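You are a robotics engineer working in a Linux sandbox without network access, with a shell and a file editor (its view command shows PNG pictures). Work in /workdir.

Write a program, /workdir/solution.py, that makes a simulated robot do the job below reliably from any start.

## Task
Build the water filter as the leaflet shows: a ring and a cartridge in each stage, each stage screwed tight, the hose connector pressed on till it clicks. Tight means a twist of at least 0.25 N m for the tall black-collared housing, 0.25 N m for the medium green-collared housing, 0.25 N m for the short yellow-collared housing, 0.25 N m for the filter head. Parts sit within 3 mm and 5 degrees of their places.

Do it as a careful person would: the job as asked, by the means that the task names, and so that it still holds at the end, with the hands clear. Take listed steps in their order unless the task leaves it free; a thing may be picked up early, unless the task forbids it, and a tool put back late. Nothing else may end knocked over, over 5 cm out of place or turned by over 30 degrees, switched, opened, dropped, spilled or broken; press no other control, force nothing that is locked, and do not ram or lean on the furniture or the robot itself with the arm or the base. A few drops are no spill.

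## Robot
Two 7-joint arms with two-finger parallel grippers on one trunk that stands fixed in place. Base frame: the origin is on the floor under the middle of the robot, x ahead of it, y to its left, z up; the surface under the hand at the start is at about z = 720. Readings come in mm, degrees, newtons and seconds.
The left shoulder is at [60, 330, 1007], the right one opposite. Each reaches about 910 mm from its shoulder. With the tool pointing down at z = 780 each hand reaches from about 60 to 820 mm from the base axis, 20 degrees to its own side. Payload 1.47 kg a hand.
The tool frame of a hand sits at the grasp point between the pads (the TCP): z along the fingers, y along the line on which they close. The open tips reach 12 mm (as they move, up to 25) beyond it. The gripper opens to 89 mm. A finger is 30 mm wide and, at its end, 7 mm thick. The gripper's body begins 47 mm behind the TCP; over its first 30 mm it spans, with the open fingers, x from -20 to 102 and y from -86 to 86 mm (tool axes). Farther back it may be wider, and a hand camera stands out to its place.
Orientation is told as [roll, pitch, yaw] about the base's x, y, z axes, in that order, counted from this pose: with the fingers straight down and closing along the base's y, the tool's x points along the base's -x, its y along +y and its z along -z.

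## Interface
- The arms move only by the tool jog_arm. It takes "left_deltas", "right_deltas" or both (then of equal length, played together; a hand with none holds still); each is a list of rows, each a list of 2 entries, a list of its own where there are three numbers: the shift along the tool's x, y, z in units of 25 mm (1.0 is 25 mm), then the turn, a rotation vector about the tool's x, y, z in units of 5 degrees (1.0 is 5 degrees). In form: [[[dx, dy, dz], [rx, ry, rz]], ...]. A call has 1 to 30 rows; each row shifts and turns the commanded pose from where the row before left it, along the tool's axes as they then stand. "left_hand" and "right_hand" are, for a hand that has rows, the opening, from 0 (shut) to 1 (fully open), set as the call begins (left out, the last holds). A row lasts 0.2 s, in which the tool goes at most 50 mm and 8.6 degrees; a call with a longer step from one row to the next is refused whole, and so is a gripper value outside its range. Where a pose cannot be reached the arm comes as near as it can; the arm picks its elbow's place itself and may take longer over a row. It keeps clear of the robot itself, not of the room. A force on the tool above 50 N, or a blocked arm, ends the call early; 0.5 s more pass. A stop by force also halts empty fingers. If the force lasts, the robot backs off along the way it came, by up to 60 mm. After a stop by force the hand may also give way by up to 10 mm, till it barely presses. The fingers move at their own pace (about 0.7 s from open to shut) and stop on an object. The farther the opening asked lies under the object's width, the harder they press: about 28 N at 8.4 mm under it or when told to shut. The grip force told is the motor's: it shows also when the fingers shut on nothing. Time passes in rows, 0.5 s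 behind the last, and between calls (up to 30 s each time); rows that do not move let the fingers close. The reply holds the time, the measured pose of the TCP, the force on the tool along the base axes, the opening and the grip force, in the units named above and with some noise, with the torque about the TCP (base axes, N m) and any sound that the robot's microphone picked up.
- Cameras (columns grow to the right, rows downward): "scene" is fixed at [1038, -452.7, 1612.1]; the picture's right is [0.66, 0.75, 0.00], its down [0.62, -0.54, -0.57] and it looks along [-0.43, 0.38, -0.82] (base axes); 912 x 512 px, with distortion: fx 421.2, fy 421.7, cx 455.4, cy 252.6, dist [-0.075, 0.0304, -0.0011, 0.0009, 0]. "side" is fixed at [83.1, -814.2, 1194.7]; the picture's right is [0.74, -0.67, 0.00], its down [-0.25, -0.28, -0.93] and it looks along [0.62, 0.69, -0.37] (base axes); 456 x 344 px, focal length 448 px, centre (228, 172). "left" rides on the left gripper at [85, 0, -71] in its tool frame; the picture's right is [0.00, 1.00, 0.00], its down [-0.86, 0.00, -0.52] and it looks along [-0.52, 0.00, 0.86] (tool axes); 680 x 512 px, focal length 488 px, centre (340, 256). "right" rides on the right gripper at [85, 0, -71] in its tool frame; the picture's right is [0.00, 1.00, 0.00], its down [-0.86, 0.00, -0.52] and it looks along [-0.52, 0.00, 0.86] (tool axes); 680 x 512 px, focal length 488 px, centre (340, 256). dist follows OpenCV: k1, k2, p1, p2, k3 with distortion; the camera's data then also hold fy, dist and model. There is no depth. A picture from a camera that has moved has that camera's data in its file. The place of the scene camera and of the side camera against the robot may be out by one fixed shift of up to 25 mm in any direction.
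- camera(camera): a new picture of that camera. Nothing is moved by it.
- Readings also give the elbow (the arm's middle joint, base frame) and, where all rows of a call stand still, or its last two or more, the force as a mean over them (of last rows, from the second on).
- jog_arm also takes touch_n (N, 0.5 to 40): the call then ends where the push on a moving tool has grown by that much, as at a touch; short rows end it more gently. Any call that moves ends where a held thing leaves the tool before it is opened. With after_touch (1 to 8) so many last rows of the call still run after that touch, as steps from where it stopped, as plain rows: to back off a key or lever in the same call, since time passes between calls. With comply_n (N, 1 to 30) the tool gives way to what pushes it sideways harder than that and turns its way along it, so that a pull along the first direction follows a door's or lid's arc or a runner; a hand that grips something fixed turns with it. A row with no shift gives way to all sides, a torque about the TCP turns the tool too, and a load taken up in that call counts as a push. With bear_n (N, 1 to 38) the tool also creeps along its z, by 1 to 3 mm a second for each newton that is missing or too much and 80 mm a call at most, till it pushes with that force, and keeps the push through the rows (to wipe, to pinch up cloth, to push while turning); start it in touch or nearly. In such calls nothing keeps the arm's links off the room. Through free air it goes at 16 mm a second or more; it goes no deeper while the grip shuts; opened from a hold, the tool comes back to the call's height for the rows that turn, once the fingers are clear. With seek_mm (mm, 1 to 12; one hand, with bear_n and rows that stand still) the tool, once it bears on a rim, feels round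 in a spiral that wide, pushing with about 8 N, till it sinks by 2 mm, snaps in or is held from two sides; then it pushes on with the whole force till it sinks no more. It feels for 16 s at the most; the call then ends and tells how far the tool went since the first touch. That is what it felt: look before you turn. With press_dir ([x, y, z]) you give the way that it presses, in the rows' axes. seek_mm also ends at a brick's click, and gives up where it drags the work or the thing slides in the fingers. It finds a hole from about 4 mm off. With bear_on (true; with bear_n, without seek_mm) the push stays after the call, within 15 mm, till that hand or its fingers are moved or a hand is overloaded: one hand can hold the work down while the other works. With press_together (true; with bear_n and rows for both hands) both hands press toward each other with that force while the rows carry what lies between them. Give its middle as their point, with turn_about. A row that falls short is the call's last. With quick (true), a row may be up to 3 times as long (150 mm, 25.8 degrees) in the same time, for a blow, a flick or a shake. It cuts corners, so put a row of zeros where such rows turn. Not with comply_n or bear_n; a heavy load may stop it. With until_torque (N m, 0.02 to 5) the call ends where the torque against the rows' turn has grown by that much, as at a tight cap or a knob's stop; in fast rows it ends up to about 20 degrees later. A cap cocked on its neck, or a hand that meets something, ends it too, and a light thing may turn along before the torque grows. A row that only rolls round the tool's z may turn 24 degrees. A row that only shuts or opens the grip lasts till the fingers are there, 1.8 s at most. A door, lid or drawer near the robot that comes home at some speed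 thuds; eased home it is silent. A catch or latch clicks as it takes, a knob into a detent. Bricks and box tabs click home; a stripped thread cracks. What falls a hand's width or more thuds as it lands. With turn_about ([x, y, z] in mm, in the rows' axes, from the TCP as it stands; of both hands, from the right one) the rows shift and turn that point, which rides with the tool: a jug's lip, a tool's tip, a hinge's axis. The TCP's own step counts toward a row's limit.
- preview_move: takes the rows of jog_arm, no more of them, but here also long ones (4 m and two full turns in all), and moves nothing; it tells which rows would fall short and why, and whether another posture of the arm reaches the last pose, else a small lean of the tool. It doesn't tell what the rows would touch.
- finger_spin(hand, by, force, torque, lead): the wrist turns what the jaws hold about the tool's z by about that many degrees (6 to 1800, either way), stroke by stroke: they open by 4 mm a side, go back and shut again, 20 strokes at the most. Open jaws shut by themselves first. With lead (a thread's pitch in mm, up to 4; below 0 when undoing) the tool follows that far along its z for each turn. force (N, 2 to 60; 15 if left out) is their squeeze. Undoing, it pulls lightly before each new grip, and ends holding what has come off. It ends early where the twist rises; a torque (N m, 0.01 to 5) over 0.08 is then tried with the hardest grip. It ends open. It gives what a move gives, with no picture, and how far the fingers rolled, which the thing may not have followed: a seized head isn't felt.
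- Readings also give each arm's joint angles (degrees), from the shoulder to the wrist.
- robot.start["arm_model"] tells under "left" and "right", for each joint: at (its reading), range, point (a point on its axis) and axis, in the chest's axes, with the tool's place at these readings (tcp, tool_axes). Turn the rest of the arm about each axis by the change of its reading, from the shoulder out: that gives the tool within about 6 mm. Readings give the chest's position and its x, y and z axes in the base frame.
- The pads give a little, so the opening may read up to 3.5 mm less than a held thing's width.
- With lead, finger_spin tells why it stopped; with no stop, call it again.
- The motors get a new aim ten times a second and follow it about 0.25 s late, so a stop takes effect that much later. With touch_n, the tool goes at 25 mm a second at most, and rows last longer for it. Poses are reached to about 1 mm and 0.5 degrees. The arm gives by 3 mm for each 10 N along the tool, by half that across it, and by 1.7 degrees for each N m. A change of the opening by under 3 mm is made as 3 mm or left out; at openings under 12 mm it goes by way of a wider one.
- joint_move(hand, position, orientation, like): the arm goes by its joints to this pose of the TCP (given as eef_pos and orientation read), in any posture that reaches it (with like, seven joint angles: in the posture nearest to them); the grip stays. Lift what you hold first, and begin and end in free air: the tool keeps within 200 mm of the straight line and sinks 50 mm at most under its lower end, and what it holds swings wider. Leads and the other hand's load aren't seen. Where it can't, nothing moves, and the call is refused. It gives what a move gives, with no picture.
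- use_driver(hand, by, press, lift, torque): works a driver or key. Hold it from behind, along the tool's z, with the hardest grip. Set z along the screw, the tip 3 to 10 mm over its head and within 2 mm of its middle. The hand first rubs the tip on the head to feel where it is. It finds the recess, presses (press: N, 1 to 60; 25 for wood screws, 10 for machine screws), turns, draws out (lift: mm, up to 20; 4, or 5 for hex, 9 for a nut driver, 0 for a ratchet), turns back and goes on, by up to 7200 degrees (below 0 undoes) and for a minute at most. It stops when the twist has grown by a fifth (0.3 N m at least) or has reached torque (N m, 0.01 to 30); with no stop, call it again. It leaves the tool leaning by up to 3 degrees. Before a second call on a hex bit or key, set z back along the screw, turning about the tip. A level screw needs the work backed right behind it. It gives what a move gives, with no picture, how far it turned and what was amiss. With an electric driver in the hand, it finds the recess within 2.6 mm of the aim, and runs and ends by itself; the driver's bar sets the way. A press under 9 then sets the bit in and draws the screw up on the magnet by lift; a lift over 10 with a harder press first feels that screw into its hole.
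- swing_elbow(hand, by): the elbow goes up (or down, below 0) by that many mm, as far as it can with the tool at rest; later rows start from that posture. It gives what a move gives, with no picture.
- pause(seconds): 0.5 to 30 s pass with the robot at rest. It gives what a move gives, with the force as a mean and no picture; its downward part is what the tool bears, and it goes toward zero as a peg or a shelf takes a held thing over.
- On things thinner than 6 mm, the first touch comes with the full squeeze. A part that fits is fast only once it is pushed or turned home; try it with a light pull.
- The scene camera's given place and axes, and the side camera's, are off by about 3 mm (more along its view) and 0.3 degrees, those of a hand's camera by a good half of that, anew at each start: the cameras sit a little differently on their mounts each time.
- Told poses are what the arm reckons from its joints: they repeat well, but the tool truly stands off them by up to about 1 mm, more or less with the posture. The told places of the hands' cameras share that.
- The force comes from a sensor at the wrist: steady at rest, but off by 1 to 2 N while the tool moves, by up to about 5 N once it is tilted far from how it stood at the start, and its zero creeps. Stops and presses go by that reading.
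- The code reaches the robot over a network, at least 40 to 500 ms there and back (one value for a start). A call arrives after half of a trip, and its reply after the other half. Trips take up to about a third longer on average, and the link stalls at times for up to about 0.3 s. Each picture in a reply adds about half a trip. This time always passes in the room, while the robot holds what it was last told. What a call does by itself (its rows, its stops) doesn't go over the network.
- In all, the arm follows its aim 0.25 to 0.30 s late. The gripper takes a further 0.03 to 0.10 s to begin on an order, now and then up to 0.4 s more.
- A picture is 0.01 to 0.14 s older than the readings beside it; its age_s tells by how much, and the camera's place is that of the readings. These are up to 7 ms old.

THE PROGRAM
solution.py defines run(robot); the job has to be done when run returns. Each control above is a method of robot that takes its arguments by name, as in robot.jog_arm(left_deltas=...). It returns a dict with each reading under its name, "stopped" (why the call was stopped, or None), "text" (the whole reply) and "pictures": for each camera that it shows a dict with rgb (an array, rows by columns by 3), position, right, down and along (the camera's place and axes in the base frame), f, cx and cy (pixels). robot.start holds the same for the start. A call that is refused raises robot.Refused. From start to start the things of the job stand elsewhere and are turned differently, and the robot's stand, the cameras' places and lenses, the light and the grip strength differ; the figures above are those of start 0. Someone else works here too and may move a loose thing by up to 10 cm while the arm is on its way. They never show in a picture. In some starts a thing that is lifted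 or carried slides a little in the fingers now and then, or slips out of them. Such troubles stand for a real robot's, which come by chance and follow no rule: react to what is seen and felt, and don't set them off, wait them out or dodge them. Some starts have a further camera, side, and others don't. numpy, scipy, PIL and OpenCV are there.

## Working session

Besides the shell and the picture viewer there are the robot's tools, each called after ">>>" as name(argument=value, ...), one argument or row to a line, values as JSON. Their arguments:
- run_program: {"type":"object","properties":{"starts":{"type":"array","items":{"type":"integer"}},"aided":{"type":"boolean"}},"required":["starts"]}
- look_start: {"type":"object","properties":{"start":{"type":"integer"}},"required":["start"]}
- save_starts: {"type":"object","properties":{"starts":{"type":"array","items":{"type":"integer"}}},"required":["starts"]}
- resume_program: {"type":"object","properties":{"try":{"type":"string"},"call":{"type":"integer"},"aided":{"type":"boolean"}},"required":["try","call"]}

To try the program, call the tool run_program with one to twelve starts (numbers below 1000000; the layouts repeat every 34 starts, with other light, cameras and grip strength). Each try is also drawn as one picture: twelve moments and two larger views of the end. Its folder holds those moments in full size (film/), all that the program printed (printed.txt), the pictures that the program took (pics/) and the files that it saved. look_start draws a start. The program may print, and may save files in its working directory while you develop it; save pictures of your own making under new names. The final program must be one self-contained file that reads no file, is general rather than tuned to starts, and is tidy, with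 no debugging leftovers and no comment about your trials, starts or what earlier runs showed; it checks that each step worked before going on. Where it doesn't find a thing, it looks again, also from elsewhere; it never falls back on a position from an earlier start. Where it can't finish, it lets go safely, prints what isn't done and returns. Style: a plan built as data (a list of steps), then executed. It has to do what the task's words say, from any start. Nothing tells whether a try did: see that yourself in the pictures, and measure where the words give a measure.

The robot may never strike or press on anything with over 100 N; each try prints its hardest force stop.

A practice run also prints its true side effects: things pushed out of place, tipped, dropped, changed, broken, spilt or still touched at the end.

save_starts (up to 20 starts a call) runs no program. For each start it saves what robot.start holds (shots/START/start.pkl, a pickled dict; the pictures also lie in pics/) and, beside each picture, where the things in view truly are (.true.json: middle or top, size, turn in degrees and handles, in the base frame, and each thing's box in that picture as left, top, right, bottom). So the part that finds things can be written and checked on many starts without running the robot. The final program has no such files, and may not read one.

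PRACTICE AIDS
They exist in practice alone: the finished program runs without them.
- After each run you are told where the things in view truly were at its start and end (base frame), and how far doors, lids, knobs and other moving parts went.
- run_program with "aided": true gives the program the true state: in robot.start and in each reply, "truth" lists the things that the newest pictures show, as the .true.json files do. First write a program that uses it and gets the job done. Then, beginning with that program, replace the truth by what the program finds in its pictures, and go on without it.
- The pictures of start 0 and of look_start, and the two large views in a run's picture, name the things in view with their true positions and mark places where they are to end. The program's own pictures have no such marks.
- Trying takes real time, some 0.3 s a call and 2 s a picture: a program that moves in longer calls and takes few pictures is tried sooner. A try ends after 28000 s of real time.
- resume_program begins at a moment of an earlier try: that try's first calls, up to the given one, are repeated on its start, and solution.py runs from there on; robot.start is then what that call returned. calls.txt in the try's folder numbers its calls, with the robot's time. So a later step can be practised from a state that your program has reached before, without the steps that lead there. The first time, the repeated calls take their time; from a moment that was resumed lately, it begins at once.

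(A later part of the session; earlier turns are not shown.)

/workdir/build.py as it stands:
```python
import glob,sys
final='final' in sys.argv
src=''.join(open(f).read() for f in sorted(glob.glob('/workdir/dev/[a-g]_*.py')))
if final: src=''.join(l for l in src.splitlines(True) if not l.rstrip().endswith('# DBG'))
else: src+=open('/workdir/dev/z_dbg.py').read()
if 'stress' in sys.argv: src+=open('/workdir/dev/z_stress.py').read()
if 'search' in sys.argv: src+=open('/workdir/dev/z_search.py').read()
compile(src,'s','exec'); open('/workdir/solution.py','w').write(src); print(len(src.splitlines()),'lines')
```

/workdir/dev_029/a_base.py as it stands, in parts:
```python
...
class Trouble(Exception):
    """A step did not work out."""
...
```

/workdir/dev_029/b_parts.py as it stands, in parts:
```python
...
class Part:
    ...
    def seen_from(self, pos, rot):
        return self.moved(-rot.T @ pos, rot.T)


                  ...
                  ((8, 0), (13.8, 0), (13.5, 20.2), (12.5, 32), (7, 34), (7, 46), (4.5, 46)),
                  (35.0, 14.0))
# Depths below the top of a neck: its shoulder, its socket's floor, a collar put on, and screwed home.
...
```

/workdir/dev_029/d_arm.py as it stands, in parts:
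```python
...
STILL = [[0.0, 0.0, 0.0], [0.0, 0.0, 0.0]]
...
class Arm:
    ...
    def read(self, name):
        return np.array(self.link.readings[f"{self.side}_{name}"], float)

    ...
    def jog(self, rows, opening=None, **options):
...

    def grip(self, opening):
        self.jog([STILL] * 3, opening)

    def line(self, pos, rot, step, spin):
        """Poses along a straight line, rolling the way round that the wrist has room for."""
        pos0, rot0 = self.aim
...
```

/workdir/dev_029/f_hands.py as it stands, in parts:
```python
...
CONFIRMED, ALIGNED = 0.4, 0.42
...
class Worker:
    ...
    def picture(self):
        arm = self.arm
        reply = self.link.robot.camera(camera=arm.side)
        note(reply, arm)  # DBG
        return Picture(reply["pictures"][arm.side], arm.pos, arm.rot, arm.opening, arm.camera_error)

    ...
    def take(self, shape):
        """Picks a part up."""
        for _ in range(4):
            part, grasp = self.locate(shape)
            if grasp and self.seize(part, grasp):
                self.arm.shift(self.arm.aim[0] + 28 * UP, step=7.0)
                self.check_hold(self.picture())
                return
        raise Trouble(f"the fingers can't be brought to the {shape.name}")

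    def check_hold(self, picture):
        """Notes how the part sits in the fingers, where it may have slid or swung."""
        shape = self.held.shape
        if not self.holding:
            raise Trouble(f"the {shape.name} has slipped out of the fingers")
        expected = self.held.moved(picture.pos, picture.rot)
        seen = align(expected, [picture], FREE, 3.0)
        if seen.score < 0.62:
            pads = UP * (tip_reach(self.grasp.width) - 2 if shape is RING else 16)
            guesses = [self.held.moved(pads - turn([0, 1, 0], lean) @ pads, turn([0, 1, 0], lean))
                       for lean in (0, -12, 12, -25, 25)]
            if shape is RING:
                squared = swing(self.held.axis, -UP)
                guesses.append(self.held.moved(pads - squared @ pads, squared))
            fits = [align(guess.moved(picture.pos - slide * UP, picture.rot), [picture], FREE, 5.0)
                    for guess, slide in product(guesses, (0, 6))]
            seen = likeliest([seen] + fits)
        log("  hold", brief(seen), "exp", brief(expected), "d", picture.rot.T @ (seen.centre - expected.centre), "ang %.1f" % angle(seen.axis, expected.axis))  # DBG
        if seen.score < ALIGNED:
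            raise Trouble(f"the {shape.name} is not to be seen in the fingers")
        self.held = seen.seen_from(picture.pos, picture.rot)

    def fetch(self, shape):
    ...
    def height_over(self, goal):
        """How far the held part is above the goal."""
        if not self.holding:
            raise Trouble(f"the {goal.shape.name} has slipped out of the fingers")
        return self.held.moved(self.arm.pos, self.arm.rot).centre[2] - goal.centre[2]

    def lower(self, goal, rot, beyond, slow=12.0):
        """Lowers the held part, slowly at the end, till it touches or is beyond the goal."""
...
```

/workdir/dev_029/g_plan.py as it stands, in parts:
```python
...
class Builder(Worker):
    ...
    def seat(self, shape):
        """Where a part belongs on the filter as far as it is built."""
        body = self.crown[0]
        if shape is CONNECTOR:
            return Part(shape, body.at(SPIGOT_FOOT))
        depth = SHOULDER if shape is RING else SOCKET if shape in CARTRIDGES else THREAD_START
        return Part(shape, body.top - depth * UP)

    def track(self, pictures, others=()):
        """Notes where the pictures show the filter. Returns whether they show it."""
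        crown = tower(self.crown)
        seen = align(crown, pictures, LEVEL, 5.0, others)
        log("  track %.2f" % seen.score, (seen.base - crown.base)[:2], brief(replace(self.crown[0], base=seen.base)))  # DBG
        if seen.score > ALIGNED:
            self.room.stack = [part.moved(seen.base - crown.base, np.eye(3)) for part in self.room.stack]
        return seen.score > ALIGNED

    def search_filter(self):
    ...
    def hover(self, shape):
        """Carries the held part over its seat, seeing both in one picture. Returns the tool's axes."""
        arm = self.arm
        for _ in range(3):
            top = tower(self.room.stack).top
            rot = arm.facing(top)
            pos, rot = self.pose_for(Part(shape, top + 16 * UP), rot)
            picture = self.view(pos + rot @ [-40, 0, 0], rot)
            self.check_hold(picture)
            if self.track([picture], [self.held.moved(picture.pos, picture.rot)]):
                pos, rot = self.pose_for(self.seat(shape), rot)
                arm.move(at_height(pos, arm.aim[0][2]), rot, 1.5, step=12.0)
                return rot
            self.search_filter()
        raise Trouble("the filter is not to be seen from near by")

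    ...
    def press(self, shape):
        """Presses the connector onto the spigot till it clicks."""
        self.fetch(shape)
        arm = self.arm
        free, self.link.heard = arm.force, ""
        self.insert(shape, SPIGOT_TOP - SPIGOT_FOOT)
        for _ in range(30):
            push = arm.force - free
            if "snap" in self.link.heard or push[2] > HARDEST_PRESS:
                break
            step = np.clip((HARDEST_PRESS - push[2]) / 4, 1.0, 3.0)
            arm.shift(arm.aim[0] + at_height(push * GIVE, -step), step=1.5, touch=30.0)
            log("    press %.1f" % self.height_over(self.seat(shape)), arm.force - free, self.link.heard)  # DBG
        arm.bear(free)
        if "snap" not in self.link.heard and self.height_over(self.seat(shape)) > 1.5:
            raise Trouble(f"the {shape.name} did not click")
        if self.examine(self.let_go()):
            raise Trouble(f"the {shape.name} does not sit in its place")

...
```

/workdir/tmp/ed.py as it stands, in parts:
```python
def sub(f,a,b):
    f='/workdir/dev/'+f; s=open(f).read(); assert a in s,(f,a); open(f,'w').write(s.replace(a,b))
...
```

```bash
cd /workdir && cat dev/z_dbg.py; grep -n "stop\|grip w\|short\|hold " runs/029_start101/printed.txt | tail -40 | cut -c1-220; echo; for s in 95 96; do echo == $s; grep -n -B3 -A3 "50\b.*N\|force stop\|'stopped'" runs/029_start$s/printed.txt | cut -c1-220 | tail -40; done
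```

```text
import pickle, time
np.set_printoptions(precision=1, suppress=True, linewidth=200)
DBG = {"truth": [], "pics": [], "lines": []}
NAMES = {'filter foot': FOOT, 'tall black-collared housing': TALL, 'medium green-collared housing': MEDIUM, 'short yellow-collared housing': SHORT, 'filter head': HEAD, 'sealing ring': RING, 'carbon cartridge': CARBON, 'zeolite cartridge': ZEOLITE, 'felt cartridge': FELT, 'mesh cartridge': MESH, 'hose connector': CONNECTOR}
def start_log(builder):
    DBG["b"] = builder; DBG["n"] = 0
    call = builder.link.call
    def counted(control, **a):
        DBG["n"] += 1
        r = call(control, **a)
        x = extras(r)
        if r.get("stopped"): DBG["why"] = r["stopped"][:110]
        if x and not (a.get("touch_n") or a.get("until_torque")) or "sound" in x or "heard" in x: log("   !", control, x)
        return r
    builder.link.call = counted
def extras(r):
    x = {k: v for k, v in r.items() if k not in ('text', 'pictures', 'truth', 'chest position', 'chest axes', 'time_s') and not k.startswith(('left_', 'right_', 'stopped in')) and 'allow' not in k and v is not None}
    return str(x)[:260] if x else ''
def note(reply, arm):
    DBG["n"] += 1
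    DBG["truth"] = reply.get("truth") or []
    p = {k: v for k, v in reply["pictures"][arm.side].items() if k != "rgb"}
    b = DBG["b"]
    pack = lambda q: q and (q.shape.name, q.base, q.axis)
    p.update(n=DBG["n"], side=arm.side, pos=arm.pos, rot=arm.rot, opening=arm.opening, error=arm.camera_error, truth=DBG["truth"], held=pack(b.held),
             loose=[pack(q) for q in b.room.loose] if b.room else [], stack=[pack(q) for q in b.room.stack] if b.room else [])
    DBG["pics"].append(p)
def true_of(part):
    ts = [t for t in DBG["truth"] if NAMES.get(t["name"]) is part.shape]
    return min(ts, key=lambda t: length(t["centre"] - part.centre)) if ts else None
def off(part):
    t = true_of(part)
    return length(part.centre - t["centre"]) if t else 0
def brief(part):
    t = true_of(part)
    s = "%s %s t%.0f s%.2f" % (part.shape.name[:4], part.centre.round().astype(int), part.tilt, part.score)
    return s + (" err%s T%.0f" % (part.centre - t["centre"], t["tilt"]) if t else "")
def log(*a):
    DBG["lines"].append(" ".join(["%4d %4.0f" % (DBG["n"], DBG["b"].link.readings["time_s"])] + [str(x) for x in a]))
    print(DBG["lines"][-1])
def end_log():
    pickle.dump(DBG["pics"], open("data.pkl", "wb"))
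    print(" " * 2500)
def yaws():
    return [(t["name"][:4], t["yaw"]) for t in DBG["truth"] if NAMES.get(t["name"]) in (FOOT, TALL, MEDIUM, SHORT, HEAD) and length((t["centre"] - DBG["b"].room.stack[0].base)[:2]) < 10]
225: 624 1166   grip w 52.5 of 53.2 short 0.7 [0.2 0.3 0.6]
226: 626 1168   hold head [581 281 775] t0 s0.76 err[0.  0.9 1.3] T0 exp head [581 281 775] t0 s1.00 err[-0.   0.7  1.5] T0 d [0.2 0.1 0.2] ang 0.2
227: 628 1173   hold head [398  35 985] t0 s0.82 err[-0.   1.3  0.4] T0 exp head [398  35 985] t0 s0.76 err[-0.   1.3  0.4] T0 d [-0.1  0.   0. ] ang 0.0
250: 717 1346   grip w 46.1 of 46.0 short 0.4 [-0.1 -0.1  1.2]
251: 719 1348   hold conn [ 807 -211  760] t98 s0.63 err[-0.9  0.2 -1.1] T96 exp conn [ 808 -210  761] t96 s0.69 err[-0.3  0.9  0.2] T96 d [-1.1  0.6  1.1] ang 2.2
253: 721 1353   hold conn [ 460 -116  761] t90 s0.61 err[0.4 0.  1. ] T89 exp conn [ 460 -117  759] t90 s0.63 err[ 0.2 -0.8 -1.1] T89 d [ 1.5  0.  -1.7] ang 0.7
258: 738 1384   grip w 27.2 of 25.0 short -0.7 [ 0.1 -0.1  0.7]
259: 740 1386   hold conn [ 458 -117  762] t90 s0.72 err[-1.3  1.1  0.4] T90 exp conn [ 458 -117  762] t90 s0.92 err[-1.1  0.7  0.1] T90 d [ 0.1  0.4 -0.4] ang 1.2
261: 742 1391   hold conn [ 425 -119  768] t1 s0.82 err[ 0.7  0.4 -0.1] T1 exp conn [ 425 -118  768] t0 s0.72 err[0.7 0.8 0. ] T1 d [-0.1 -0.3  0.1] ang 1.2
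266: 761 1422    ! jog_arm {'stopped': 'stopped in row 1 (right hand): the force on the tool passed its limit at 50 N (the readings are from after the stop); the commanded pose is now the measured one', 'stops so far': '
267: 761 1422   grip w 16.6 of 14.0 short -1.0 [ 0.  -0.9  1.9]
268: 762 1424    ! jog_arm {'stops so far': '1, the hardest at 50 N'}
269: 763 1424   hold conn [ 430 -118  754] t5 s0.27 err[ 5.1 -1.5 10.8] T0 exp conn [ 425 -117  771] t0 s0.91 err[-0.3 -0.  28.3] T0 d [-5.3  1.5 17.5] ang 4.5
271: 764 1426    ! jog_arm {'stops so far': '1, the hardest at 50 N'}
272: 765 1428    ! jog_arm {'stops so far': '1, the hardest at 50 N'}
274: 766 1431    ! jog_arm {'stops so far': '1, the hardest at 50 N'}
275: 767 1431   hold conn [ 441   62 1017] t18 s0.22 err[ 16.4 179.4 273.6] T0 exp conn [ 443   69 1008] t0 s0.91 err[ 18.2 185.7 265.5] T0 d [ 0.6 -6.5 -8.1] ang 17.6
277: 768 1433    ! jog_arm {'stops so far': '1, the hardest at 50 N'}
278: 769 1435    ! jog_arm {'stops so far': '1, the hardest at 50 N'}
280: 770 1436    ! jog_arm {'stops so far': '1, the hardest at 50 N'}
281: 771 1436   hold conn [ 444   63 1016] t13 s0.22 err[ 19.4 180.2 272.9] T0 exp conn [ 443   69 1008] t0 s0.91 err[ 18.1 185.9 265. ] T0 d [-2.3 -5.4 -7.9] ang 13.0
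283: 772 1438    ! jog_arm {'stops so far': '1, the hardest at 50 N'}
284: 773 1440    ! jog_arm {'stops so far': '1, the hardest at 50 N'}
286: 774 1445    ! jog_arm {'stops so far': '1, the hardest at 50 N'}
287: 775 1445   hold conn [455 -93 766] t29 s0.16 err[30.2 23.8 22.8] T0 exp conn [460 -86 768] t0 s0.91 err[34.9 30.6 25.3] T0 d [ 0.7 -8.3  2.5] ang 28.8
290: 776 1450    ! jog_arm {'stops so far': '1, the hardest at 50 N'}
291: 777 1450   hold conn [ 449   62 1011] t8 s0.17 err[ 23.8 179.2 268.2] T0 exp conn [ 443   69 1008] t0 s0.91 err[ 17.8 185.5 264.6] T0 d [-7.1 -5.1 -3.6] ang 8.0
293: 778 1451    ! jog_arm {'stops so far': '1, the hardest at 50 N'}
294: 779 1453    ! jog_arm {'stops so far': '1, the hardest at 50 N'}
296: 780 1455    ! jog_arm {'stops so far': '1, the hardest at 50 N'}
297: 781 1455   hold conn [ 444   62 1007] t13 s0.24 err[ 19.2 178.9 264.2] T0 exp conn [ 443   69 1008] t0 s0.91 err[ 18.  185.6 264.6] T0 d [-2.4 -6.4  0.3] ang 13.0
299: 782 1456    ! jog_arm {'stops so far': '1, the hardest at 50 N'}
300: 783 1458    ! jog_arm {'stops so far': '1, the hardest at 50 N'}
302: 784 1462    ! jog_arm {'stops so far': '1, the hardest at 50 N'}
303: 785 1462   hold conn [422 -81 770] t10 s0.14 err[-3.4 36.  27.3] T0 exp conn [424 -87 768] t0 s0.91 err[-0.8 29.9 24.6] T0 d [ 5.3  3.9 -2.7] ang 10.6
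305: 787 1467    ! jog_arm {'stops so far': '1, the hardest at 50 N'}
306: 788 1468    ! jog_arm {'stops so far': '1, the hardest at 50 N'}
307: 789 1470    ! jog_arm {'stops so far': '1, the hardest at 50 N'}
308: 790 1474    ! jog_arm {'stops so far': '1, the hardest at 50 N'}
310: 791 1475    ! joint_move {'stops so far': '1, the hardest at 50 N'}

== 95
302- 854 1829     press 4.3 [-1.6 -2.  18.5] 
303- 855 1831     press 3.6 [-1.  -1.9 22.8] 
304- 856 1833     press 2.8 [-2.1 -2.5 26.5] 
305: 857 1834    ! jog_arm {'stopped': 'stopped in row 5 (right hand): the force on the tool passed its limit at 50 N (the readings are from after the stop); the commanded pose is now the measured one', 'heard': 'snap', 
306: 858 1836    ! jog_arm {'stops so far': '1, the hardest at 50 N'}
307- 858 1836     press -0.8 [-2.4 -0.8  0.4] snap
308: 859 1838    ! jog_arm {'stops so far': '1, the hardest at 50 N'}
309: 860 1840    ! jog_arm {'stops so far': '1, the hardest at 50 N'}
310: 861 1842    ! jog_arm {'stops so far': '1, the hardest at 50 N'}
311: 862 1844    ! jog_arm {'stops so far': '1, the hardest at 50 N'}
312: 864 1847    ! jog_arm {'stops so far': '1, the hardest at 50 N'}
313- 865 1847   seen conn [395  76 976] t1 s0.91 err[0.  0.3 0.4] T1 0.80 0.83 moved 0.9
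314- 865 1847   track 0.85 [ 0.2 -0.1] head [395  77 947] t0 s0.00 err[-0.5  0.7  0. ] T0
315- 865 1847   seat off [ 0.5 -0.4  0.4]
316- 865 1847   track 0.86 [ 0.6 -0.6] conn [395  76 976] t0 s0.00 err[0.1 0.1 0. ] T1
317: 866 1852    ! jog_arm {'stops so far': '1, the hardest at 50 N'}
318- 866 1852   park [-38.   -5.8  29.3  -0.   18.3   2.6 -18.3]
319: 867 1854    ! joint_move {'stops so far': '1, the hardest at 50 N'}
320-The filter is built.
321-                                                                                                                                                                                                                        
== 96
282- 815 1561     press 3.8 [-1.8 -3.8 20.8] 
283- 816 1562     press 3.4 [-1.2 -2.7 24. ] 
284- 817 1564     press 2.9 [-1.9 -3.8 29.3] 
285: 818 1566    ! jog_arm {'stopped': 'stopped in row 4 (right hand): the force on the tool passed its limit at 50 N (the readings are from after the stop); the commanded pose is now the measured one', 'heard': 'snap', 
286: 819 1567    ! jog_arm {'stops so far': '1, the hardest at 50 N'}
287- 819 1567     press -0.8 [0.4 0.2 0.3] snap
288: 820 1569    ! jog_arm {'stops so far': '1, the hardest at 50 N'}
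289: 821 1571    ! jog_arm {'stops so far': '1, the hardest at 50 N'}
290: 822 1573    ! jog_arm {'stops so far': '1, the hardest at 50 N'}
291: 824 1575    ! jog_arm {'stops so far': '1, the hardest at 50 N'}
292- 825 1575   seen conn [401  75 976] t1 s0.92 err[0.  0.  0.2] T0 0.82 0.82 moved 0.2
293- 825 1575   track 0.86 [-0.1 -0. ] head [401  75 947] t0 s0.00 err[-0.2 -0.   0. ] T0
294- 825 1575   seat off [0.3 0.1 0.2]
295- 825 1575   track 0.93 [0.1 0. ] conn [401  75 976] t0 s0.00 err[-0.1 -0.   0. ] T0
296: 826 1580    ! jog_arm {'stops so far': '1, the hardest at 50 N'}
297- 826 1580   park [-31.4  -3.8  24.5  -0.4  14.5   1.9 -14.8]
298: 827 1582    ! joint_move {'stops so far': '1, the hardest at 50 N'}
299-The filter is built.
300-                                                                                                                                                                                                                        
```

```bash
cd /workdir && grep -n "" runs/029_start101/calls.txt | sed -n 750,770p | cut -c1-260; grep -n -A45 "STEP press" runs/029_start101/printed.txt | head -70 | cut -c1-220; grep -A50 "STEP press" runs/029_start95/printed.txt | head -90 | cut -c1-220
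```

```text
750:750 1406.8 s jog_arm
751:751 1407.0 s camera
752:752 1409.0 s jog_arm
753:753 1409.2 s camera
754:754 1411.1 s jog_arm
755:755 1413.6 s jog_arm
756:756 1414.9 s jog_arm
757:757 1416.2 s jog_arm
758:758 1416.5 s camera
759:759 1419.3 s jog_arm
760:760 1421.4 s jog_arm
761:761 1422.4 s jog_arm
762:762 1424.3 s jog_arm
763:763 1424.5 s camera
764:764 1426.1 s jog_arm
765:765 1428.0 s jog_arm
766:766 1431.3 s jog_arm
767:767 1431.5 s camera
768:768 1433.1 s jog_arm
769:769 1435.0 s jog_arm
770:770 1436.5 s jog_arm
245: 703 1316 STEP press connector
246- 704 1321   park [-5.6 -0.3  4.3  0.1  2.5  0.2 -2.4]
247- 708 1327   seen conn [ 808 -210  733] t96 s0.69 err[-0.2  1.   0.2] T97 0.59 0.61 moved 5.5
248- 708 1327   grasp right side cost 5.5 lean 20 w 46 lays
249- 714 1339   last conn [ 808 -210  733] t96 s0.55 err[-0.4  0.8  0.2] T97 moved 0.4
250- 717 1346   grip w 46.1 of 46.0 short 0.4 [-0.1 -0.1  1.2]
251- 719 1348   hold conn [ 807 -211  760] t98 s0.63 err[-0.9  0.2 -1.1] T96 exp conn [ 808 -210  761] t96 s0.69 err[-0.3  0.9  0.2] T96 d [-1.1  0.6  1.1] ang 2.2
252- 719 1348   set down at [ 459.9 -117.3  733.7] [-1.   0.2  0. ] lean 19
253- 721 1353   hold conn [ 460 -116  761] t90 s0.61 err[0.4 0.  1. ] T89 exp conn [ 460 -117  759] t90 s0.63 err[ 0.2 -0.8 -1.1] T89 d [ 1.5  0.  -1.7] ang 0.7
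254- 726 1362   lower [-0.3  0.2  1.8] F [-0.3 -0.5  1.7]
255- 732 1372   seen conn [ 459 -117  734] t90 s0.92 err[-1.4  0.3 -0.1] T90 0.79 0.85 moved 1.8
256- 732 1372   grasp right side cost 5.0 lean 35 w 25 
257- 735 1377   last conn [ 459 -117  734] t90 s0.86 err[-0.8  0.3 -0.1] T90 moved 0.6
258- 738 1384   grip w 27.2 of 25.0 short -0.7 [ 0.1 -0.1  0.7]
259- 740 1386   hold conn [ 458 -117  762] t90 s0.72 err[-1.3  1.1  0.4] T90 exp conn [ 458 -117  762] t90 s0.92 err[-1.1  0.7  0.1] T90 d [ 0.1  0.4 -0.4] ang 1.2
260- 740 1386   set down at [ 424.9 -117.3  743. ] [0. 0. 1.] lean 54
261- 742 1391   hold conn [ 425 -119  768] t1 s0.82 err[ 0.7  0.4 -0.1] T1 exp conn [ 425 -118  768] t0 s0.72 err[0.7 0.8 0. ] T1 d [-0.1 -0.3  0.1] ang 1.2
262- 747 1400   lower [-0.   0.4  0.5] F [-0.4 -0.6  1.9]
263- 753 1409   seen conn [ 424 -117  743] t0 s0.91 err[ 0.2  0.  -0.1] T0 0.85 0.76 moved 1.0
264- 753 1409   grasp right top cost 0.0 lean 0 w 14 
265- 758 1416   last conn [ 424 -117  743] t0 s0.77 err[ 0.2  0.1 -0.1] T0 moved 0.1
266- 761 1422    ! jog_arm {'stopped': 'stopped in row 1 (right hand): the force on the tool passed its limit at 50 N (the readings are from after the stop); the commanded pose is now the measured one', 'stops so far': '
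267- 761 1422   grip w 16.6 of 14.0 short -1.0 [ 0.  -0.9  1.9]
268- 762 1424    ! jog_arm {'stops so far': '1, the hardest at 50 N'}
269- 763 1424   hold conn [ 430 -118  754] t5 s0.27 err[ 5.1 -1.5 10.8] T0 exp conn [ 425 -117  771] t0 s0.91 err[-0.3 -0.  28.3] T0 d [-5.3  1.5 17.5] ang 4.5
270-press connector: the connector is not to be seen in the fingers
271- 764 1426    ! jog_arm {'stops so far': '1, the hardest at 50 N'}
272- 765 1428    ! jog_arm {'stops so far': '1, the hardest at 50 N'}
273: 765 1428 STEP press connector
274- 766 1431    ! jog_arm {'stops so far': '1, the hardest at 50 N'}
275- 767 1431   hold conn [ 441   62 1017] t18 s0.22 err[ 16.4 179.4 273.6] T0 exp conn [ 443   69 1008] t0 s0.91 err[ 18.2 185.7 265.5] T0 d [ 0.6 -6.5 -8.1] ang 17.6
276-press connector: the connector is not to be seen in the fingers
277- 768 1433    ! jog_arm {'stops so far': '1, the hardest at 50 N'}
278- 769 1435    ! jog_arm {'stops so far': '1, the hardest at 50 N'}
279: 769 1435 STEP press connector
280- 770 1436    ! jog_arm {'stops so far': '1, the hardest at 50 N'}
281- 771 1436   hold conn [ 444   63 1016] t13 s0.22 err[ 19.4 180.2 272.9] T0 exp conn [ 443   69 1008] t0 s0.91 err[ 18.1 185.9 265. ] T0 d [-2.3 -5.4 -7.9] ang 13.0
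282-press connector: the connector is not to be seen in the fingers
283- 772 1438    ! jog_arm {'stops so far': '1, the hardest at 50 N'}
284- 773 1440    ! jog_arm {'stops so far': '1, the hardest at 50 N'}
285- 773 1440   set down at [459.9 -87.3 743. ] [0. 0. 1.] lean 0
286- 774 1445    ! jog_arm {'stops so far': '1, the hardest at 50 N'}
287- 775 1445   hold conn [455 -93 766] t29 s0.16 err[30.2 23.8 22.8] T0 exp conn [460 -86 768] t0 s0.91 err[34.9 30.6 25.3] T0 d [ 0.7 -8.3  2.5] ang 28.8
288-while recovering: the connector is not to be seen in the fingers
289: 775 1445 STEP press connector
290- 776 1450    ! jog_arm {'stops so far': '1, the hardest at 50 N'}
291- 777 1450   hold conn [ 449   62 1011] t8 s0.17 err[ 23.8 179.2 268.2] T0 exp conn [ 443   69 1008] t0 s0.91 err[ 17.8 185.5 264.6] T0 d [-7.1 -5.1 -3.6] ang 8.0
292-press connector: the connector is not to be seen in the fingers
293- 778 1451    ! jog_arm {'stops so far': '1, the hardest at 50 N'}
294- 779 1453    ! jog_arm {'stops so far': '1, the hardest at 50 N'}
295: 779 1453 STEP press connector
296- 780 1455    ! jog_arm {'stops so far': '1, the hardest at 50 N'}
297- 781 1455   hold conn [ 444   62 1007] t13 s0.24 err[ 19.2 178.9 264.2] T0 exp conn [ 443   69 1008] t0 s0.91 err[ 18.  185.6 264.6] T0 d [-2.4 -6.4  0.3] ang 13.0
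298-press connector: the connector is not to be seen in the fingers
299- 782 1456    ! jog_arm {'stops so far': '1, the hardest at 50 N'}
300- 783 1458    ! jog_arm {'stops so far': '1, the hardest at 50 N'}
301- 783 1458   set down at [424.9 -87.3 743. ] [0. 0. 1.] lean 0
302- 784 1462    ! jog_arm {'stops so far': '1, the hardest at 50 N'}
303- 785 1462   hold conn [422 -81 770] t10 s0.14 err[-3.4 36.  27.3] T0 exp conn [424 -87 768] t0 s0.91 err[-0.8 29.9 24.6] T0 d [ 5.3  3.9 -2.7] ang 10.6
304-while recovering: the connector is not to be seen in the fingers
305- 787 1467    ! jog_arm {'stops so far': '1, the hardest at 50 N'}
306- 788 1468    ! jog_arm {'stops so far': '1, the hardest at 50 N'}
307- 789 1470    ! jog_arm {'stops so far': '1, the hardest at 50 N'}
308- 790 1474    ! jog_arm {'stops so far': '1, the hardest at 50 N'}
309- 790 1474   park [-21.4  -2.6  17.3   0.1   9.5   1.1  -9. ]
310- 791 1475    ! joint_move {'stops so far': '1, the hardest at 50 N'}
311-Not done: press connector
312-                                                                                                                                                                                                                        
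 751 1615 STEP press connector
 752 1620   park [-9.5 -0.4  7.6 -0.1  4.   0.4 -3.9]
 756 1628   seen conn [ 801 -240  734] t89 s0.76 err[-0.7  1.   0.5] T90 0.62 0.74 moved 5.3
 756 1628   grasp right side cost 3.6 lean 20 w 46 lays
 760 1636   last conn [ 801 -240  734] t89 s0.64 err[-0.6  1.   0.5] T90 moved 0.1
 763 1643   narrowing, short 5.1
 766 1648   short 5.0
press connector: the fingers met something on their way to the connector
 768 1652 STEP press connector
 772 1660   seen conn [ 801 -240  734] t91 s0.70 err[-0.5  1.  -0.5] T90 0.63 0.60 moved 0.9
 772 1660   grasp right side cost 5.0 lean 10 w 27 lays
 777 1670   last conn [ 802 -240  734] t91 s0.60 err[-0.4  0.5 -0.5] T90 moved 0.5
 779 1675   short 8.0
press connector: the fingers met something on their way to the connector
 781 1679 STEP press connector
 785 1687   seen conn [ 801 -240  735] t91 s0.87 err[-0.6  1.4  0.7] T90 0.73 0.78 moved 1.2
 785 1687   grasp right side cost 5.4 lean 20 w 46 lays
 790 1696   last conn [ 801 -240  735] t91 s0.69 err[-0.6  0.9  0.7] T90 moved 0.4
 793 1704   grip w 46.1 of 46.0 short 0.4 [0.3 2.1 0.7]
 795 1706   hold conn [ 801 -239  762] t91 s0.67 err[0.3 1.  0.7] T90 exp conn [ 801 -240  762] t91 s0.87 err[ 0.4 -0.3  1.3] T90 d [-0.1 -1.3  0.5] ang 0.7
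 795 1706   set down at [ 383.7 -229.3  733.7] [0.5 0.8 0. ] lean 19
 797 1714   hold conn [ 384 -228  761] t90 s0.62 err[-0.9  0.6  0.1] T89 exp conn [ 384 -229  761] t90 s0.67 err[-1.1  0.3  0.2] T89 d [-0.1  0.4  0.1] ang 0.3
 801 1723   lower [ 0.2 -0.6  0.6] F [-0.5 -0.8  0.4]
 807 1734   seen conn [ 384 -229  734] t90 s0.94 err[ 0.4  1.  -0.2] T90 0.82 0.84 moved 1.1
 807 1734   grasp right side cost 3.5 lean 30 w 25 
 812 1743   last conn [ 384 -229  734] t90 s0.80 err[ 0.4  1.  -0.2] T90 moved 0.0
 815 1751   grip w 26.1 of 25.0 short -0.1 [-0.3 -1.6 -0.1]
 817 1753   hold conn [ 383 -229  762] t90 s0.82 err[0.3 1.2 0. ] T90 exp conn [ 384 -229  762] t90 s0.94 err[0.6 1.2 0.2] T90 d [-0.1 -0.2  0.2] ang 0.5
 817 1753   set down at [ 383.7 -169.3  743. ] [0. 0. 1.] lean 61
 819 1759   hold conn [ 383 -169  769] t0 s0.82 err[-0.1  0.9  0.3] T0 exp conn [ 383 -169  770] t0 s0.82 err[-0.3  0.8  0.6] T0 d [-0.4  0.2  0.1] ang 0.2
 824 1770   lower [-0.3  0.1  0.5] F [-0.5 -3.   0.8]
 830 1781   seen conn [ 383 -169  742] t0 s0.93 err[ 0.3  0.8 -0.5] T0 0.85 0.82 moved 1.1
 830 1781   grasp right top cost 0.3 lean 0 w 14 
 835 1789   last conn [ 383 -169  742] t0 s0.80 err[ 0.4  0.6 -0.5] T0 moved 0.2
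 838 1797   grip w 13.9 of 14.0 short 0.3 [-0.8  0.3  0.3]
 840 1800   hold conn [ 383 -169  771] t1 s0.68 err[-0.4 -0.2 -0.3] T0 exp conn [ 383 -169  770] t0 s0.93 err[ 0.1 -0.5 -0.8] T0 d [ 0.6  0.1 -0.6] ang 1.1
 842 1804   hold conn [ 435   70 1009] t1 s0.64 err[-0.1  0.6  0.2] T1 exp conn [ 435   70 1009] t0 s0.68 err[-0.2  0.8  0.2] T1 d [-0.1 -0.2  0. ] ang 0.3
 842 1804   track 0.88 [-0.8  0. ] head [394  77 947] t0 s0.00 err[-0.7  0.8  0. ] T0
 848 1817   lower [-0.2 -0.5 11.4] F [-0.8 -0.1  0.7]
 849 1819     press 11.2 [-1.2 -1.3  5.3] 
 850 1821     press 10.4 [-1.9 -1.9  9.1] 
 851 1823     press 9.3 [-1.  -1.4 12.1] 
 852 1825     press 5.5 [-0.4 -1.1 10.2] 
 853 1827     press 5.0 [-1.6 -2.  15. ] 
 854 1829     press 4.3 [-1.6 -2.  18.5] 
 855 1831     press 3.6 [-1.  -1.9 22.8] 
 856 1833     press 2.8 [-2.1 -2.5 26.5] 
 857 1834    ! jog_arm {'stopped': 'stopped in row 5 (right hand): the force on the tool passed its limit at 50 N (the readings are from after the stop); the commanded pose is now the measured one', 'heard': 'snap', 'sto
 858 1836    ! jog_arm {'stops so far': '1, the hardest at 50 N'}
 858 1836     press -0.8 [-2.4 -0.8  0.4] snap
 859 1838    ! jog_arm {'stops so far': '1, the hardest at 50 N'}
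 860 1840    ! jog_arm {'stops so far': '1, the hardest at 50 N'}
 861 1842    ! jog_arm {'stops so far': '1, the hardest at 50 N'}
 862 1844    ! jog_arm {'stops so far': '1, the hardest at 50 N'}
 864 1847    ! jog_arm {'stops so far': '1, the hardest at 50 N'}
 865 1847   seen conn [395  76 976] t1 s0.91 err[0.  0.3 0.4] T1 0.80 0.83 moved 0.9
 865 1847   track 0.85 [ 0.2 -0.1] head [395  77 947] t0 s0.00 err[-0.5  0.7  0. ] T0
 865 1847   seat off [ 0.5 -0.4  0.4]
 865 1847   track 0.86 [ 0.6 -0.6] conn [395  76 976] t0 s0.00 err[0.1 0.1 0. ] T1
 866 1852    ! jog_arm {'stops so far': '1, the hardest at 50 N'}
 866 1852   park [-38.   -5.8  29.3  -0.   18.3   2.6 -18.3]
 867 1854    ! joint_move {'stops so far': '1, the hardest at 50 N'}
The filter is built.
                                                                                                                                                                                                                            
```

```bash
cd /workdir && for r in 019 020 021 022 023 024 025 026 027 028 029; do for d in runs/${r}_*; do grep -H -E "^[a-z_]+ [a-z ]+: |^while|^Not done" $d/printed.txt | sed 's/printed.txt//' ; done; done | cut -c1-150 | sed 's/runs\///' | uniq -c | tail -90
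```

```text
      1 020_start53/:Not done: lay ring, put mesh cartridge, put head, screw head, press connector
      1 020_start57/:set_out foot: the right arm was stopped: stopped in row 6 (right hand): the held thing left the tool; the commanded pose is now the 
      2 020_start57/:lay ring: the fingers did not close on the ring
      1 020_start57/:lay ring: the right arm was stopped: stopped in row 3 (right hand): the held thing left the tool; the commanded pose is now the meas
      4 020_start57/:lay ring: the fingers did not close on the ring
      1 020_start57/:Not done: lay ring, put felt cartridge, put short housing, screw short housing, lay ring, put mesh cartridge, put head, screw head, 
      1 020_start58/:put mesh cartridge: there is no place to set the mesh cartridge down
      1 020_start58/:while recovering: there is no place to set the mesh cartridge down
      1 020_start58/:put mesh cartridge: there is no place to set the mesh cartridge down
      1 020_start58/:while recovering: there is no place to set the mesh cartridge down
      1 020_start58/:put mesh cartridge: there is no place to set the mesh cartridge down
      1 020_start58/:while recovering: there is no place to set the mesh cartridge down
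      1 020_start58/:put mesh cartridge: there is no place to set the mesh cartridge down
      1 020_start58/:while recovering: there is no place to set the mesh cartridge down
      1 020_start58/:put mesh cartridge: there is no place to set the mesh cartridge down
      1 020_start58/:while recovering: there is no place to set the mesh cartridge down
      1 020_start58/:Not done: put mesh cartridge, put head, screw head, press connector
      1 020_start59/:calibrate foot: the foot has moved
      1 020_start59/:press connector: the right arm was stopped: stopped in row 3 (right hand): the force on the tool passed its limit at 50 N (the readi
      1 020_start59/:press connector: the right arm was stopped: stopped in row 4 (right hand): the force on the tool passed its limit at 50 N (the readi
      1 020_start60/:lay ring: the right arm was stopped: stopped in row 10 (right hand): the held thing left the tool; the commanded pose is now the mea
      1 020_start65/:put mesh cartridge: there is no place to set the mesh cartridge down
      1 020_start65/:while recovering: there is no place to set the mesh cartridge down
      1 020_start65/:put mesh cartridge: there is no place to set the mesh cartridge down
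      1 020_start65/:while recovering: there is no place to set the mesh cartridge down
      1 020_start65/:put mesh cartridge: there is no place to set the mesh cartridge down
      1 020_start65/:while recovering: there is no place to set the mesh cartridge down
      1 020_start65/:put mesh cartridge: there is no place to set the mesh cartridge down
      1 020_start65/:while recovering: there is no place to set the mesh cartridge down
      1 020_start65/:put mesh cartridge: there is no place to set the mesh cartridge down
      1 020_start65/:while recovering: there is no place to set the mesh cartridge down
      1 020_start65/:Not done: put mesh cartridge, put head, screw head, press connector
      1 020_start67/:calibrate foot: the foot has moved
      1 021_start60/:left_mean force: [0.06, -0.23, -18.14]
      1 021_start60/:left_joint angles: [4.3, 13.0, 36.9, 129.8, -12.0, 42.0, 159.6]
      1 021_start60/:right_mean force: [-0.16, 0.41, 0.22]
      1 021_start60/:right_joint angles: [-13.8, -31.7, 0.7, 137.2, 0.5, 74.4, -120.7]
      1 021_start60/:chest position: [0.2, -0.1, 1007.0]
      1 021_start60/:chest axes: [[1.0, 0.0, -0.0002], [0.0, 1.0, 0.0], [0.0002, 0.0, 1.0]]
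      4 023_start19/:set_out foot: the foot does not slide along
      5 023_start20/:set_out foot: the foot does not slide along
      1 023_start20/:Not done: set_out foot, calibrate foot
      4 023_start31/:set_out foot: the foot does not slide along
      1 023_start31/:calibrate foot: the foot has moved
      1 023_start33/:set_out foot: the foot does not slide along
      3 023_start57/:set_out foot: the foot does not slide along
      1 023_start57/:calibrate foot: the foot has moved
      3 023_start59/:set_out foot: the foot does not slide along
      1 023_start59/:calibrate foot: the foot has moved
      3 023_start62/:set_out foot: the foot does not slide along
      1 023_start62/:calibrate foot: the foot has moved
      3 023_start8/:set_out foot: the foot does not slide along
      1 023_start8/:calibrate foot: the foot has moved
      1 025_start51/:put felt cartridge: the fingers did not close on the felt cartridge
      1 025_start51/:put mesh cartridge: the right arm was stopped: stopped in row 9 (right hand): the held thing left the tool; the commanded pose is no
      1 025_start51/:press connector: the right arm was stopped: stopped in row 6 (right hand): the held thing left the tool; the commanded pose is now t
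      1 025_start53/:set_out foot: the foot does not slide along
      1 025_start53/:calibrate foot: the foot has moved
      1 025_start55/:put carbon cartridge: the right arm was stopped: stopped in row 14 (right hand): the held thing left the tool; the commanded pose is
      1 025_start55/:lay ring: the right arm was stopped: stopped in row 6 (right hand): the held thing left the tool; the commanded pose is now the meas
      1 025_start57/:put zeolite cartridge: the zeolite cartridge does not sit in its place
      5 025_start65/:calibrate foot: the filter is not to be seen
      1 025_start65/:Not done: calibrate foot, lay ring, put carbon cartridge, put tall housing, screw tall housing, lay ring, put zeolite cartridge, put
      1 025_start66/:lay ring: the right arm was stopped: stopped in row 6 (right hand): the held thing left the tool; the commanded pose is now the meas
      2 026_start44/:set_out foot: the left arm fell short of [720.   8. 798.]
      2 026_start44/:set_out foot: the left arm fell short of [719.   8. 797.]
      1 026_start44/:set_out foot: the left arm fell short of [718.   8. 797.]
      1 026_start44/:Not done: set_out foot, calibrate foot, lay ring, put carbon cartridge, put tall housing, screw tall housing, lay ring, put zeolite 
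      1 026_start69/:set_out foot: the foot does not slide along
      1 026_start72/:set_out foot: the foot does not slide along
      1 026_start72/:lay ring: the ring has slipped out of the fingers
      4 026_start72/:lay ring: the ring is not to be seen
      1 026_start72/:Not done: lay ring, put mesh cartridge, put head, screw head, press connector
      2 026_start77/:set_out foot: the foot does not slide along
      1 026_start77/:calibrate foot: the foot has moved
      1 026_start77/:lay ring: the right arm was stopped: stopped in row 8 (right hand): the held thing left the tool; the commanded pose is now the meas
      1 026_start77/:put medium housing: the left arm was stopped: stopped in row 6 (left hand): the held thing left the tool; the commanded pose is now 
      1 027_start74/:set_out foot: the right arm fell short of [388. -40. 798.]
      1 027_start77/:set_out foot: the right arm fell short of [457. -37. 798.]
      2 028_start69/:set_out foot: the foot does not slide along
      1 028_start73/:set_out foot: the left arm fell short of [405. 166. 798.]
      3 029_start101/:press connector: the connector is not to be seen in the fingers
      1 029_start101/:while recovering: the connector is not to be seen in the fingers
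      2 029_start101/:press connector: the connector is not to be seen in the fingers
      1 029_start101/:while recovering: the connector is not to be seen in the fingers
      1 029_start101/:Not done: press connector
      1 029_start84/:press connector: the right arm was stopped: stopped in row 9 (right hand): the held thing left the tool; the commanded pose is now t
      1 029_start86/:put carbon cartridge: the right arm was stopped: stopped in row 12 (right hand): the held thing left the tool; the commanded pose is
      1 029_start86/:put medium housing: the left arm was stopped: stopped in row 8 (left hand): the held thing left the tool; the commanded pose is now 
      2 029_start95/:press connector: the fingers met something on their way to the connector
```

```bash
cd /workdir && cat > tmp/e.py <<'EOF'
exec(open('/workdir/tmp/ed.py').read())
sub('dev/d_arm.py','''    def grip(self, opening):
        self.jog([STILL] * 3, opening)
''','''    def grip(self, opening):
        """Takes the fingers to an opening; once more if a stop by force has halted them."""
        if self.jog([STILL] * 3, opening)["stopped"]:
            self.jog([STILL] * 3, opening)
''')
sub('dev/f_hands.py','''        """Notes how the part sits in the fingers, where it may have slid or swung."""
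''','''        """Notes how the part has slid or swung in the fingers. Returns whether the picture shows that."""
''')
sub('dev/f_hands.py','''        if seen.score < ALIGNED:
            raise Trouble(f"the {shape.name} is not to be seen in the fingers")
        self.held = seen.seen_from(picture.pos, picture.rot)
''','''        if seen.score > ALIGNED:
            self.held = seen.seen_from(picture.pos, picture.rot)
        return seen.score > ALIGNED
''')
sub('dev/f_hands.py','''            self.check_hold(self.picture())
            self.lower(goal, rot, 14.0)
            if self.height_over(goal) > 6:
''','''            shown = self.check_hold(self.picture())
            self.lower(goal, rot, 14.0)
            if self.height_over(goal) > 6 and shown:
''')
sub('dev/g_plan.py','''            self.check_hold(picture)
            if self.track(''','''            if not self.check_hold(picture):
                raise Trouble(f"the {shape.name} is not to be seen in the fingers")
            if self.track(''')
sub('dev/b_parts.py','(35.0, 14.0))','(36.0, 14.0))')
EOF
cat tmp/ed.py; python3 tmp/e.py && python3 build.py && grep -h -A1 "top cost.* w 14" runs/02[569]_*/printed.txt | head -0; grep -h "grip w .* of 14.0" runs/02[569]_*/printed.txt | cut -c10-80
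```

```text
def sub(f,a,b):
    f='/workdir/dev/'+f; s=open(f).read(); assert a in s,(f,a); open(f,'w').write(s.replace(a,b))
def between(f,a,b,new):
    f='/workdir/dev/'+f; s=open(f).read(); i=s.index(a); j=s.index(b,i) if b else len(s); open(f,'w').write(s[:i]+new+s[j:])
   grip w 14.1 of 14.0 short -0.2 [0.8 0.3 0.7]
   grip w 14.0 of 14.0 short -0.1 [0.6 1.  0.2]
   grip w 14.0 of 14.0 short 0.4 [ 0.5 -0.2  1.1]
   grip w 13.9 of 14.0 short -0.2 [-0.4 -0.4 -0.2]
   grip w 13.3 of 14.0 short 0.0 [-0.4 -0.3 -0.1]
   grip w 12.9 of 14.0 short -0.8 [ 0.1 -0.2  0.3]
   grip w 13.6 of 14.0 short -0.3 [0.9 1.2 0.2]
   grip w 14.0 of 14.0 short -1.1 [-0.9 -1.4  1.1]
   grip w 13.2 of 14.0 short 0.2 [-0.4 -0.4  0.3]
   grip w 13.1 of 14.0 short -0.5 [-0.4  1.4 -0.7]
   grip w 13.4 of 14.0 short -1.0 [ 1.  -0.4  1.1]
   grip w 13.2 of 14.0 short -0.7 [-0.1 -0.2 -0.4]
   grip w 12.7 of 14.0 short -0.4 [-0.2 -0.6  1. ]
   grip w 14.1 of 14.0 short -0.3 [ 0.9 -1.4 -0.4]
   grip w 13.1 of 14.0 short 0.4 [ 0.4 -0.2 -0.7]
   grip w 14.0 of 14.0 short 0.6 [-0.7 -0.4  0.9]
   grip w 13.1 of 14.0 short -0.1 [0.2 0.5 0.8]
   grip w 13.2 of 14.0 short -0.1 [-1.  -1.   0.1]
   grip w 14.0 of 14.0 short -0.4 [ 0.8 -0.2  1.7]
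   grip w 13.1 of 14.0 short -0.8 [0.4 0.3 0.2]
   grip w 14.1 of 14.0 short -0.2 [0.4 0.2 0.7]
   grip w 13.9 of 14.0 short -0.2 [-0.2 -0.6  0.4]
   grip w 16.6 of 14.0 short -1.0 [ 0.  -0.9  1.9]
   grip w 14.0 of 14.0 short 0.3 [-0.4 -0.4  0.3]
   grip w 13.6 of 14.0 short 0.2 [-0.7  0.4  2.9]
   grip w 14.0 of 14.0 short 0.1 [0.6 1.4 3.1]
   grip w 13.2 of 14.0 short 0.0 [0.8 0.  1.9]
   grip w 14.0 of 14.0 short -0.3 [ 0.1 -0.5  0. ]
   grip w 13.6 of 14.0 short -0.5 [0.7 0.6 0.1]
   grip w 14.1 of 14.0 short -0.4 [-0.1  0.2  0. ]
   grip w 14.1 of 14.0 short -0.2 [ 0.1 -0.5 -0.2]
   grip w 13.9 of 14.0 short 0.3 [-0.8  0.3  0.3]
   grip w 13.6 of 14.0 short -1.0 [-1.1  0.3  0.2]
   grip w 14.0 of 14.0 short 0.0 [0.3 1.  0.2]
   grip w 13.6 of 14.0 short -0.1 [-0.2  0.2  0.8]Traceback (most recent call last):
  File "/workdir/tmp/e.py", line 2, in <module>
    sub('dev/d_arm.py','''    def grip(self, opening):
    ~~~^^^^^^^^^^^^^^^^^^^^^^^^^^^^^^^^^^^^^^^^^^^^^^^
            self.jog([STILL] * 3, opening)
            ^^^^^^^^^^^^^^^^^^^^^^^^^^^^^^
    ...<3 lines>...
                self.jog([STILL] * 3, opening)
                ^^^^^^^^^^^^^^^^^^^^^^^^^^^^^^
    ''')
    ^^^^
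  File "<string>", line 2, in sub
FileNotFoundError: [Errno 2] No such file or directory: '/workdir/dev/dev/d_arm.py'
```

```bash
cd /workdir && sed -i "s#sub('dev/#sub('#" tmp/e.py && cat >> tmp/e.py <<'EOF'
sub('g_plan.py','self.height_over(self.seat(shape)) > 1.5','self.height_over(self.seat(shape)) > 0.5')
EOF
python3 tmp/e.py && python3 build.py && diff -r dev dev_029 | grep -c "^[<>]"; grep -h "  press .*snap" runs/02[569]_*/printed.txt | cut -c10-80; for d in runs/02[569]_*; do grep -q "filter is built" $d/printed.txt && { grep -q "snap" $d/printed.txt || echo nosnap $d; }; done; grep -h -B1 "  press .*snap" runs/02[569]_*/printed.txt | grep -v snap | grep press | cut -c10-80
```

```text
1974 lines
23
     press -1.2 [-1.1 -2.2 22.4] snap
     press -1.1 [ 0.  -0.5  0.4] snap
     press -3.4 [-0.6 -0.2 25.1] snap
     press -0.7 [ 0.  -2.2 13.2] snap
     press -0.5 [-1.5 -1.7 18.9] snap
     press -1.4 [-2.8 -2.5 19.1] snap
     press 0.1 [-2.1 -0.6 16.4] snap
     press -7.6 [-2.  -2.2 18.8] snap
     press -1.2 [-2.2 -2.3 22. ] snap
     press -0.3 [ 1.7 -0.5 26.5] snap
     press -2.8 [-0.6 -1.8 30.2] snap
     press -1.1 [-0.4 -2.3 19.4] snap
     press -1.8 [ 0.5 -1.3 28.6] snap
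     press -2.4 [ 1.6 -0.5 17. ] snap
     press -1.6 [ 0.4 -1.2 18.6] snap
     press -2.0 [0.1 0.1 0.2] snap
     press -1.3 [ 0.5 -1.3 14. ] snap
     press -3.0 [-1.8 -2.  23.3] snap
     press -0.8 [-0.3 -2.1 16.9] snap
     press -1.0 [ 0.5 -0.6 24.5] snap
     press -2.5 [-0.1 -0.3  0.7] snap
     press -2.8 [-2.1 -3.3 22.9] snap
     press -2.1 [-0.6 -2.6 24.5] snap
     press -1.0 [-0.6 -1.8 21.7] snap
     press 0.2 [ 0.1 -1.3 15.8] snap
     press -1.8 [-0.4 -2.  20.9] snap
     press 0.5 [-2.9 -2.  26.3] snap
     press -1.7 [-1.3 -4.1 23.7] snap
     press -0.8 [-2.4 -0.8  0.4] snap
     press -0.8 [0.4 0.2 0.3] snap
     press -0.0 [-1.5 -0.7 24.4] snap
     press -1.8 [-1.5 -3.3 22.2] snap
```

```bash
cd /workdir && export OMP_NUM_THREADS=1 OPENBLAS_NUM_THREADS=1 && python3 tmp/mock.py 1 33 2>&1 | tail -8; cp -r dev dev_030
```

```text
1 t 1227 calls 467 cpu 11 side: 3 | The filter is built.
33 t 1206 calls 464 cpu 10 side: 3 | The filter is built.
```

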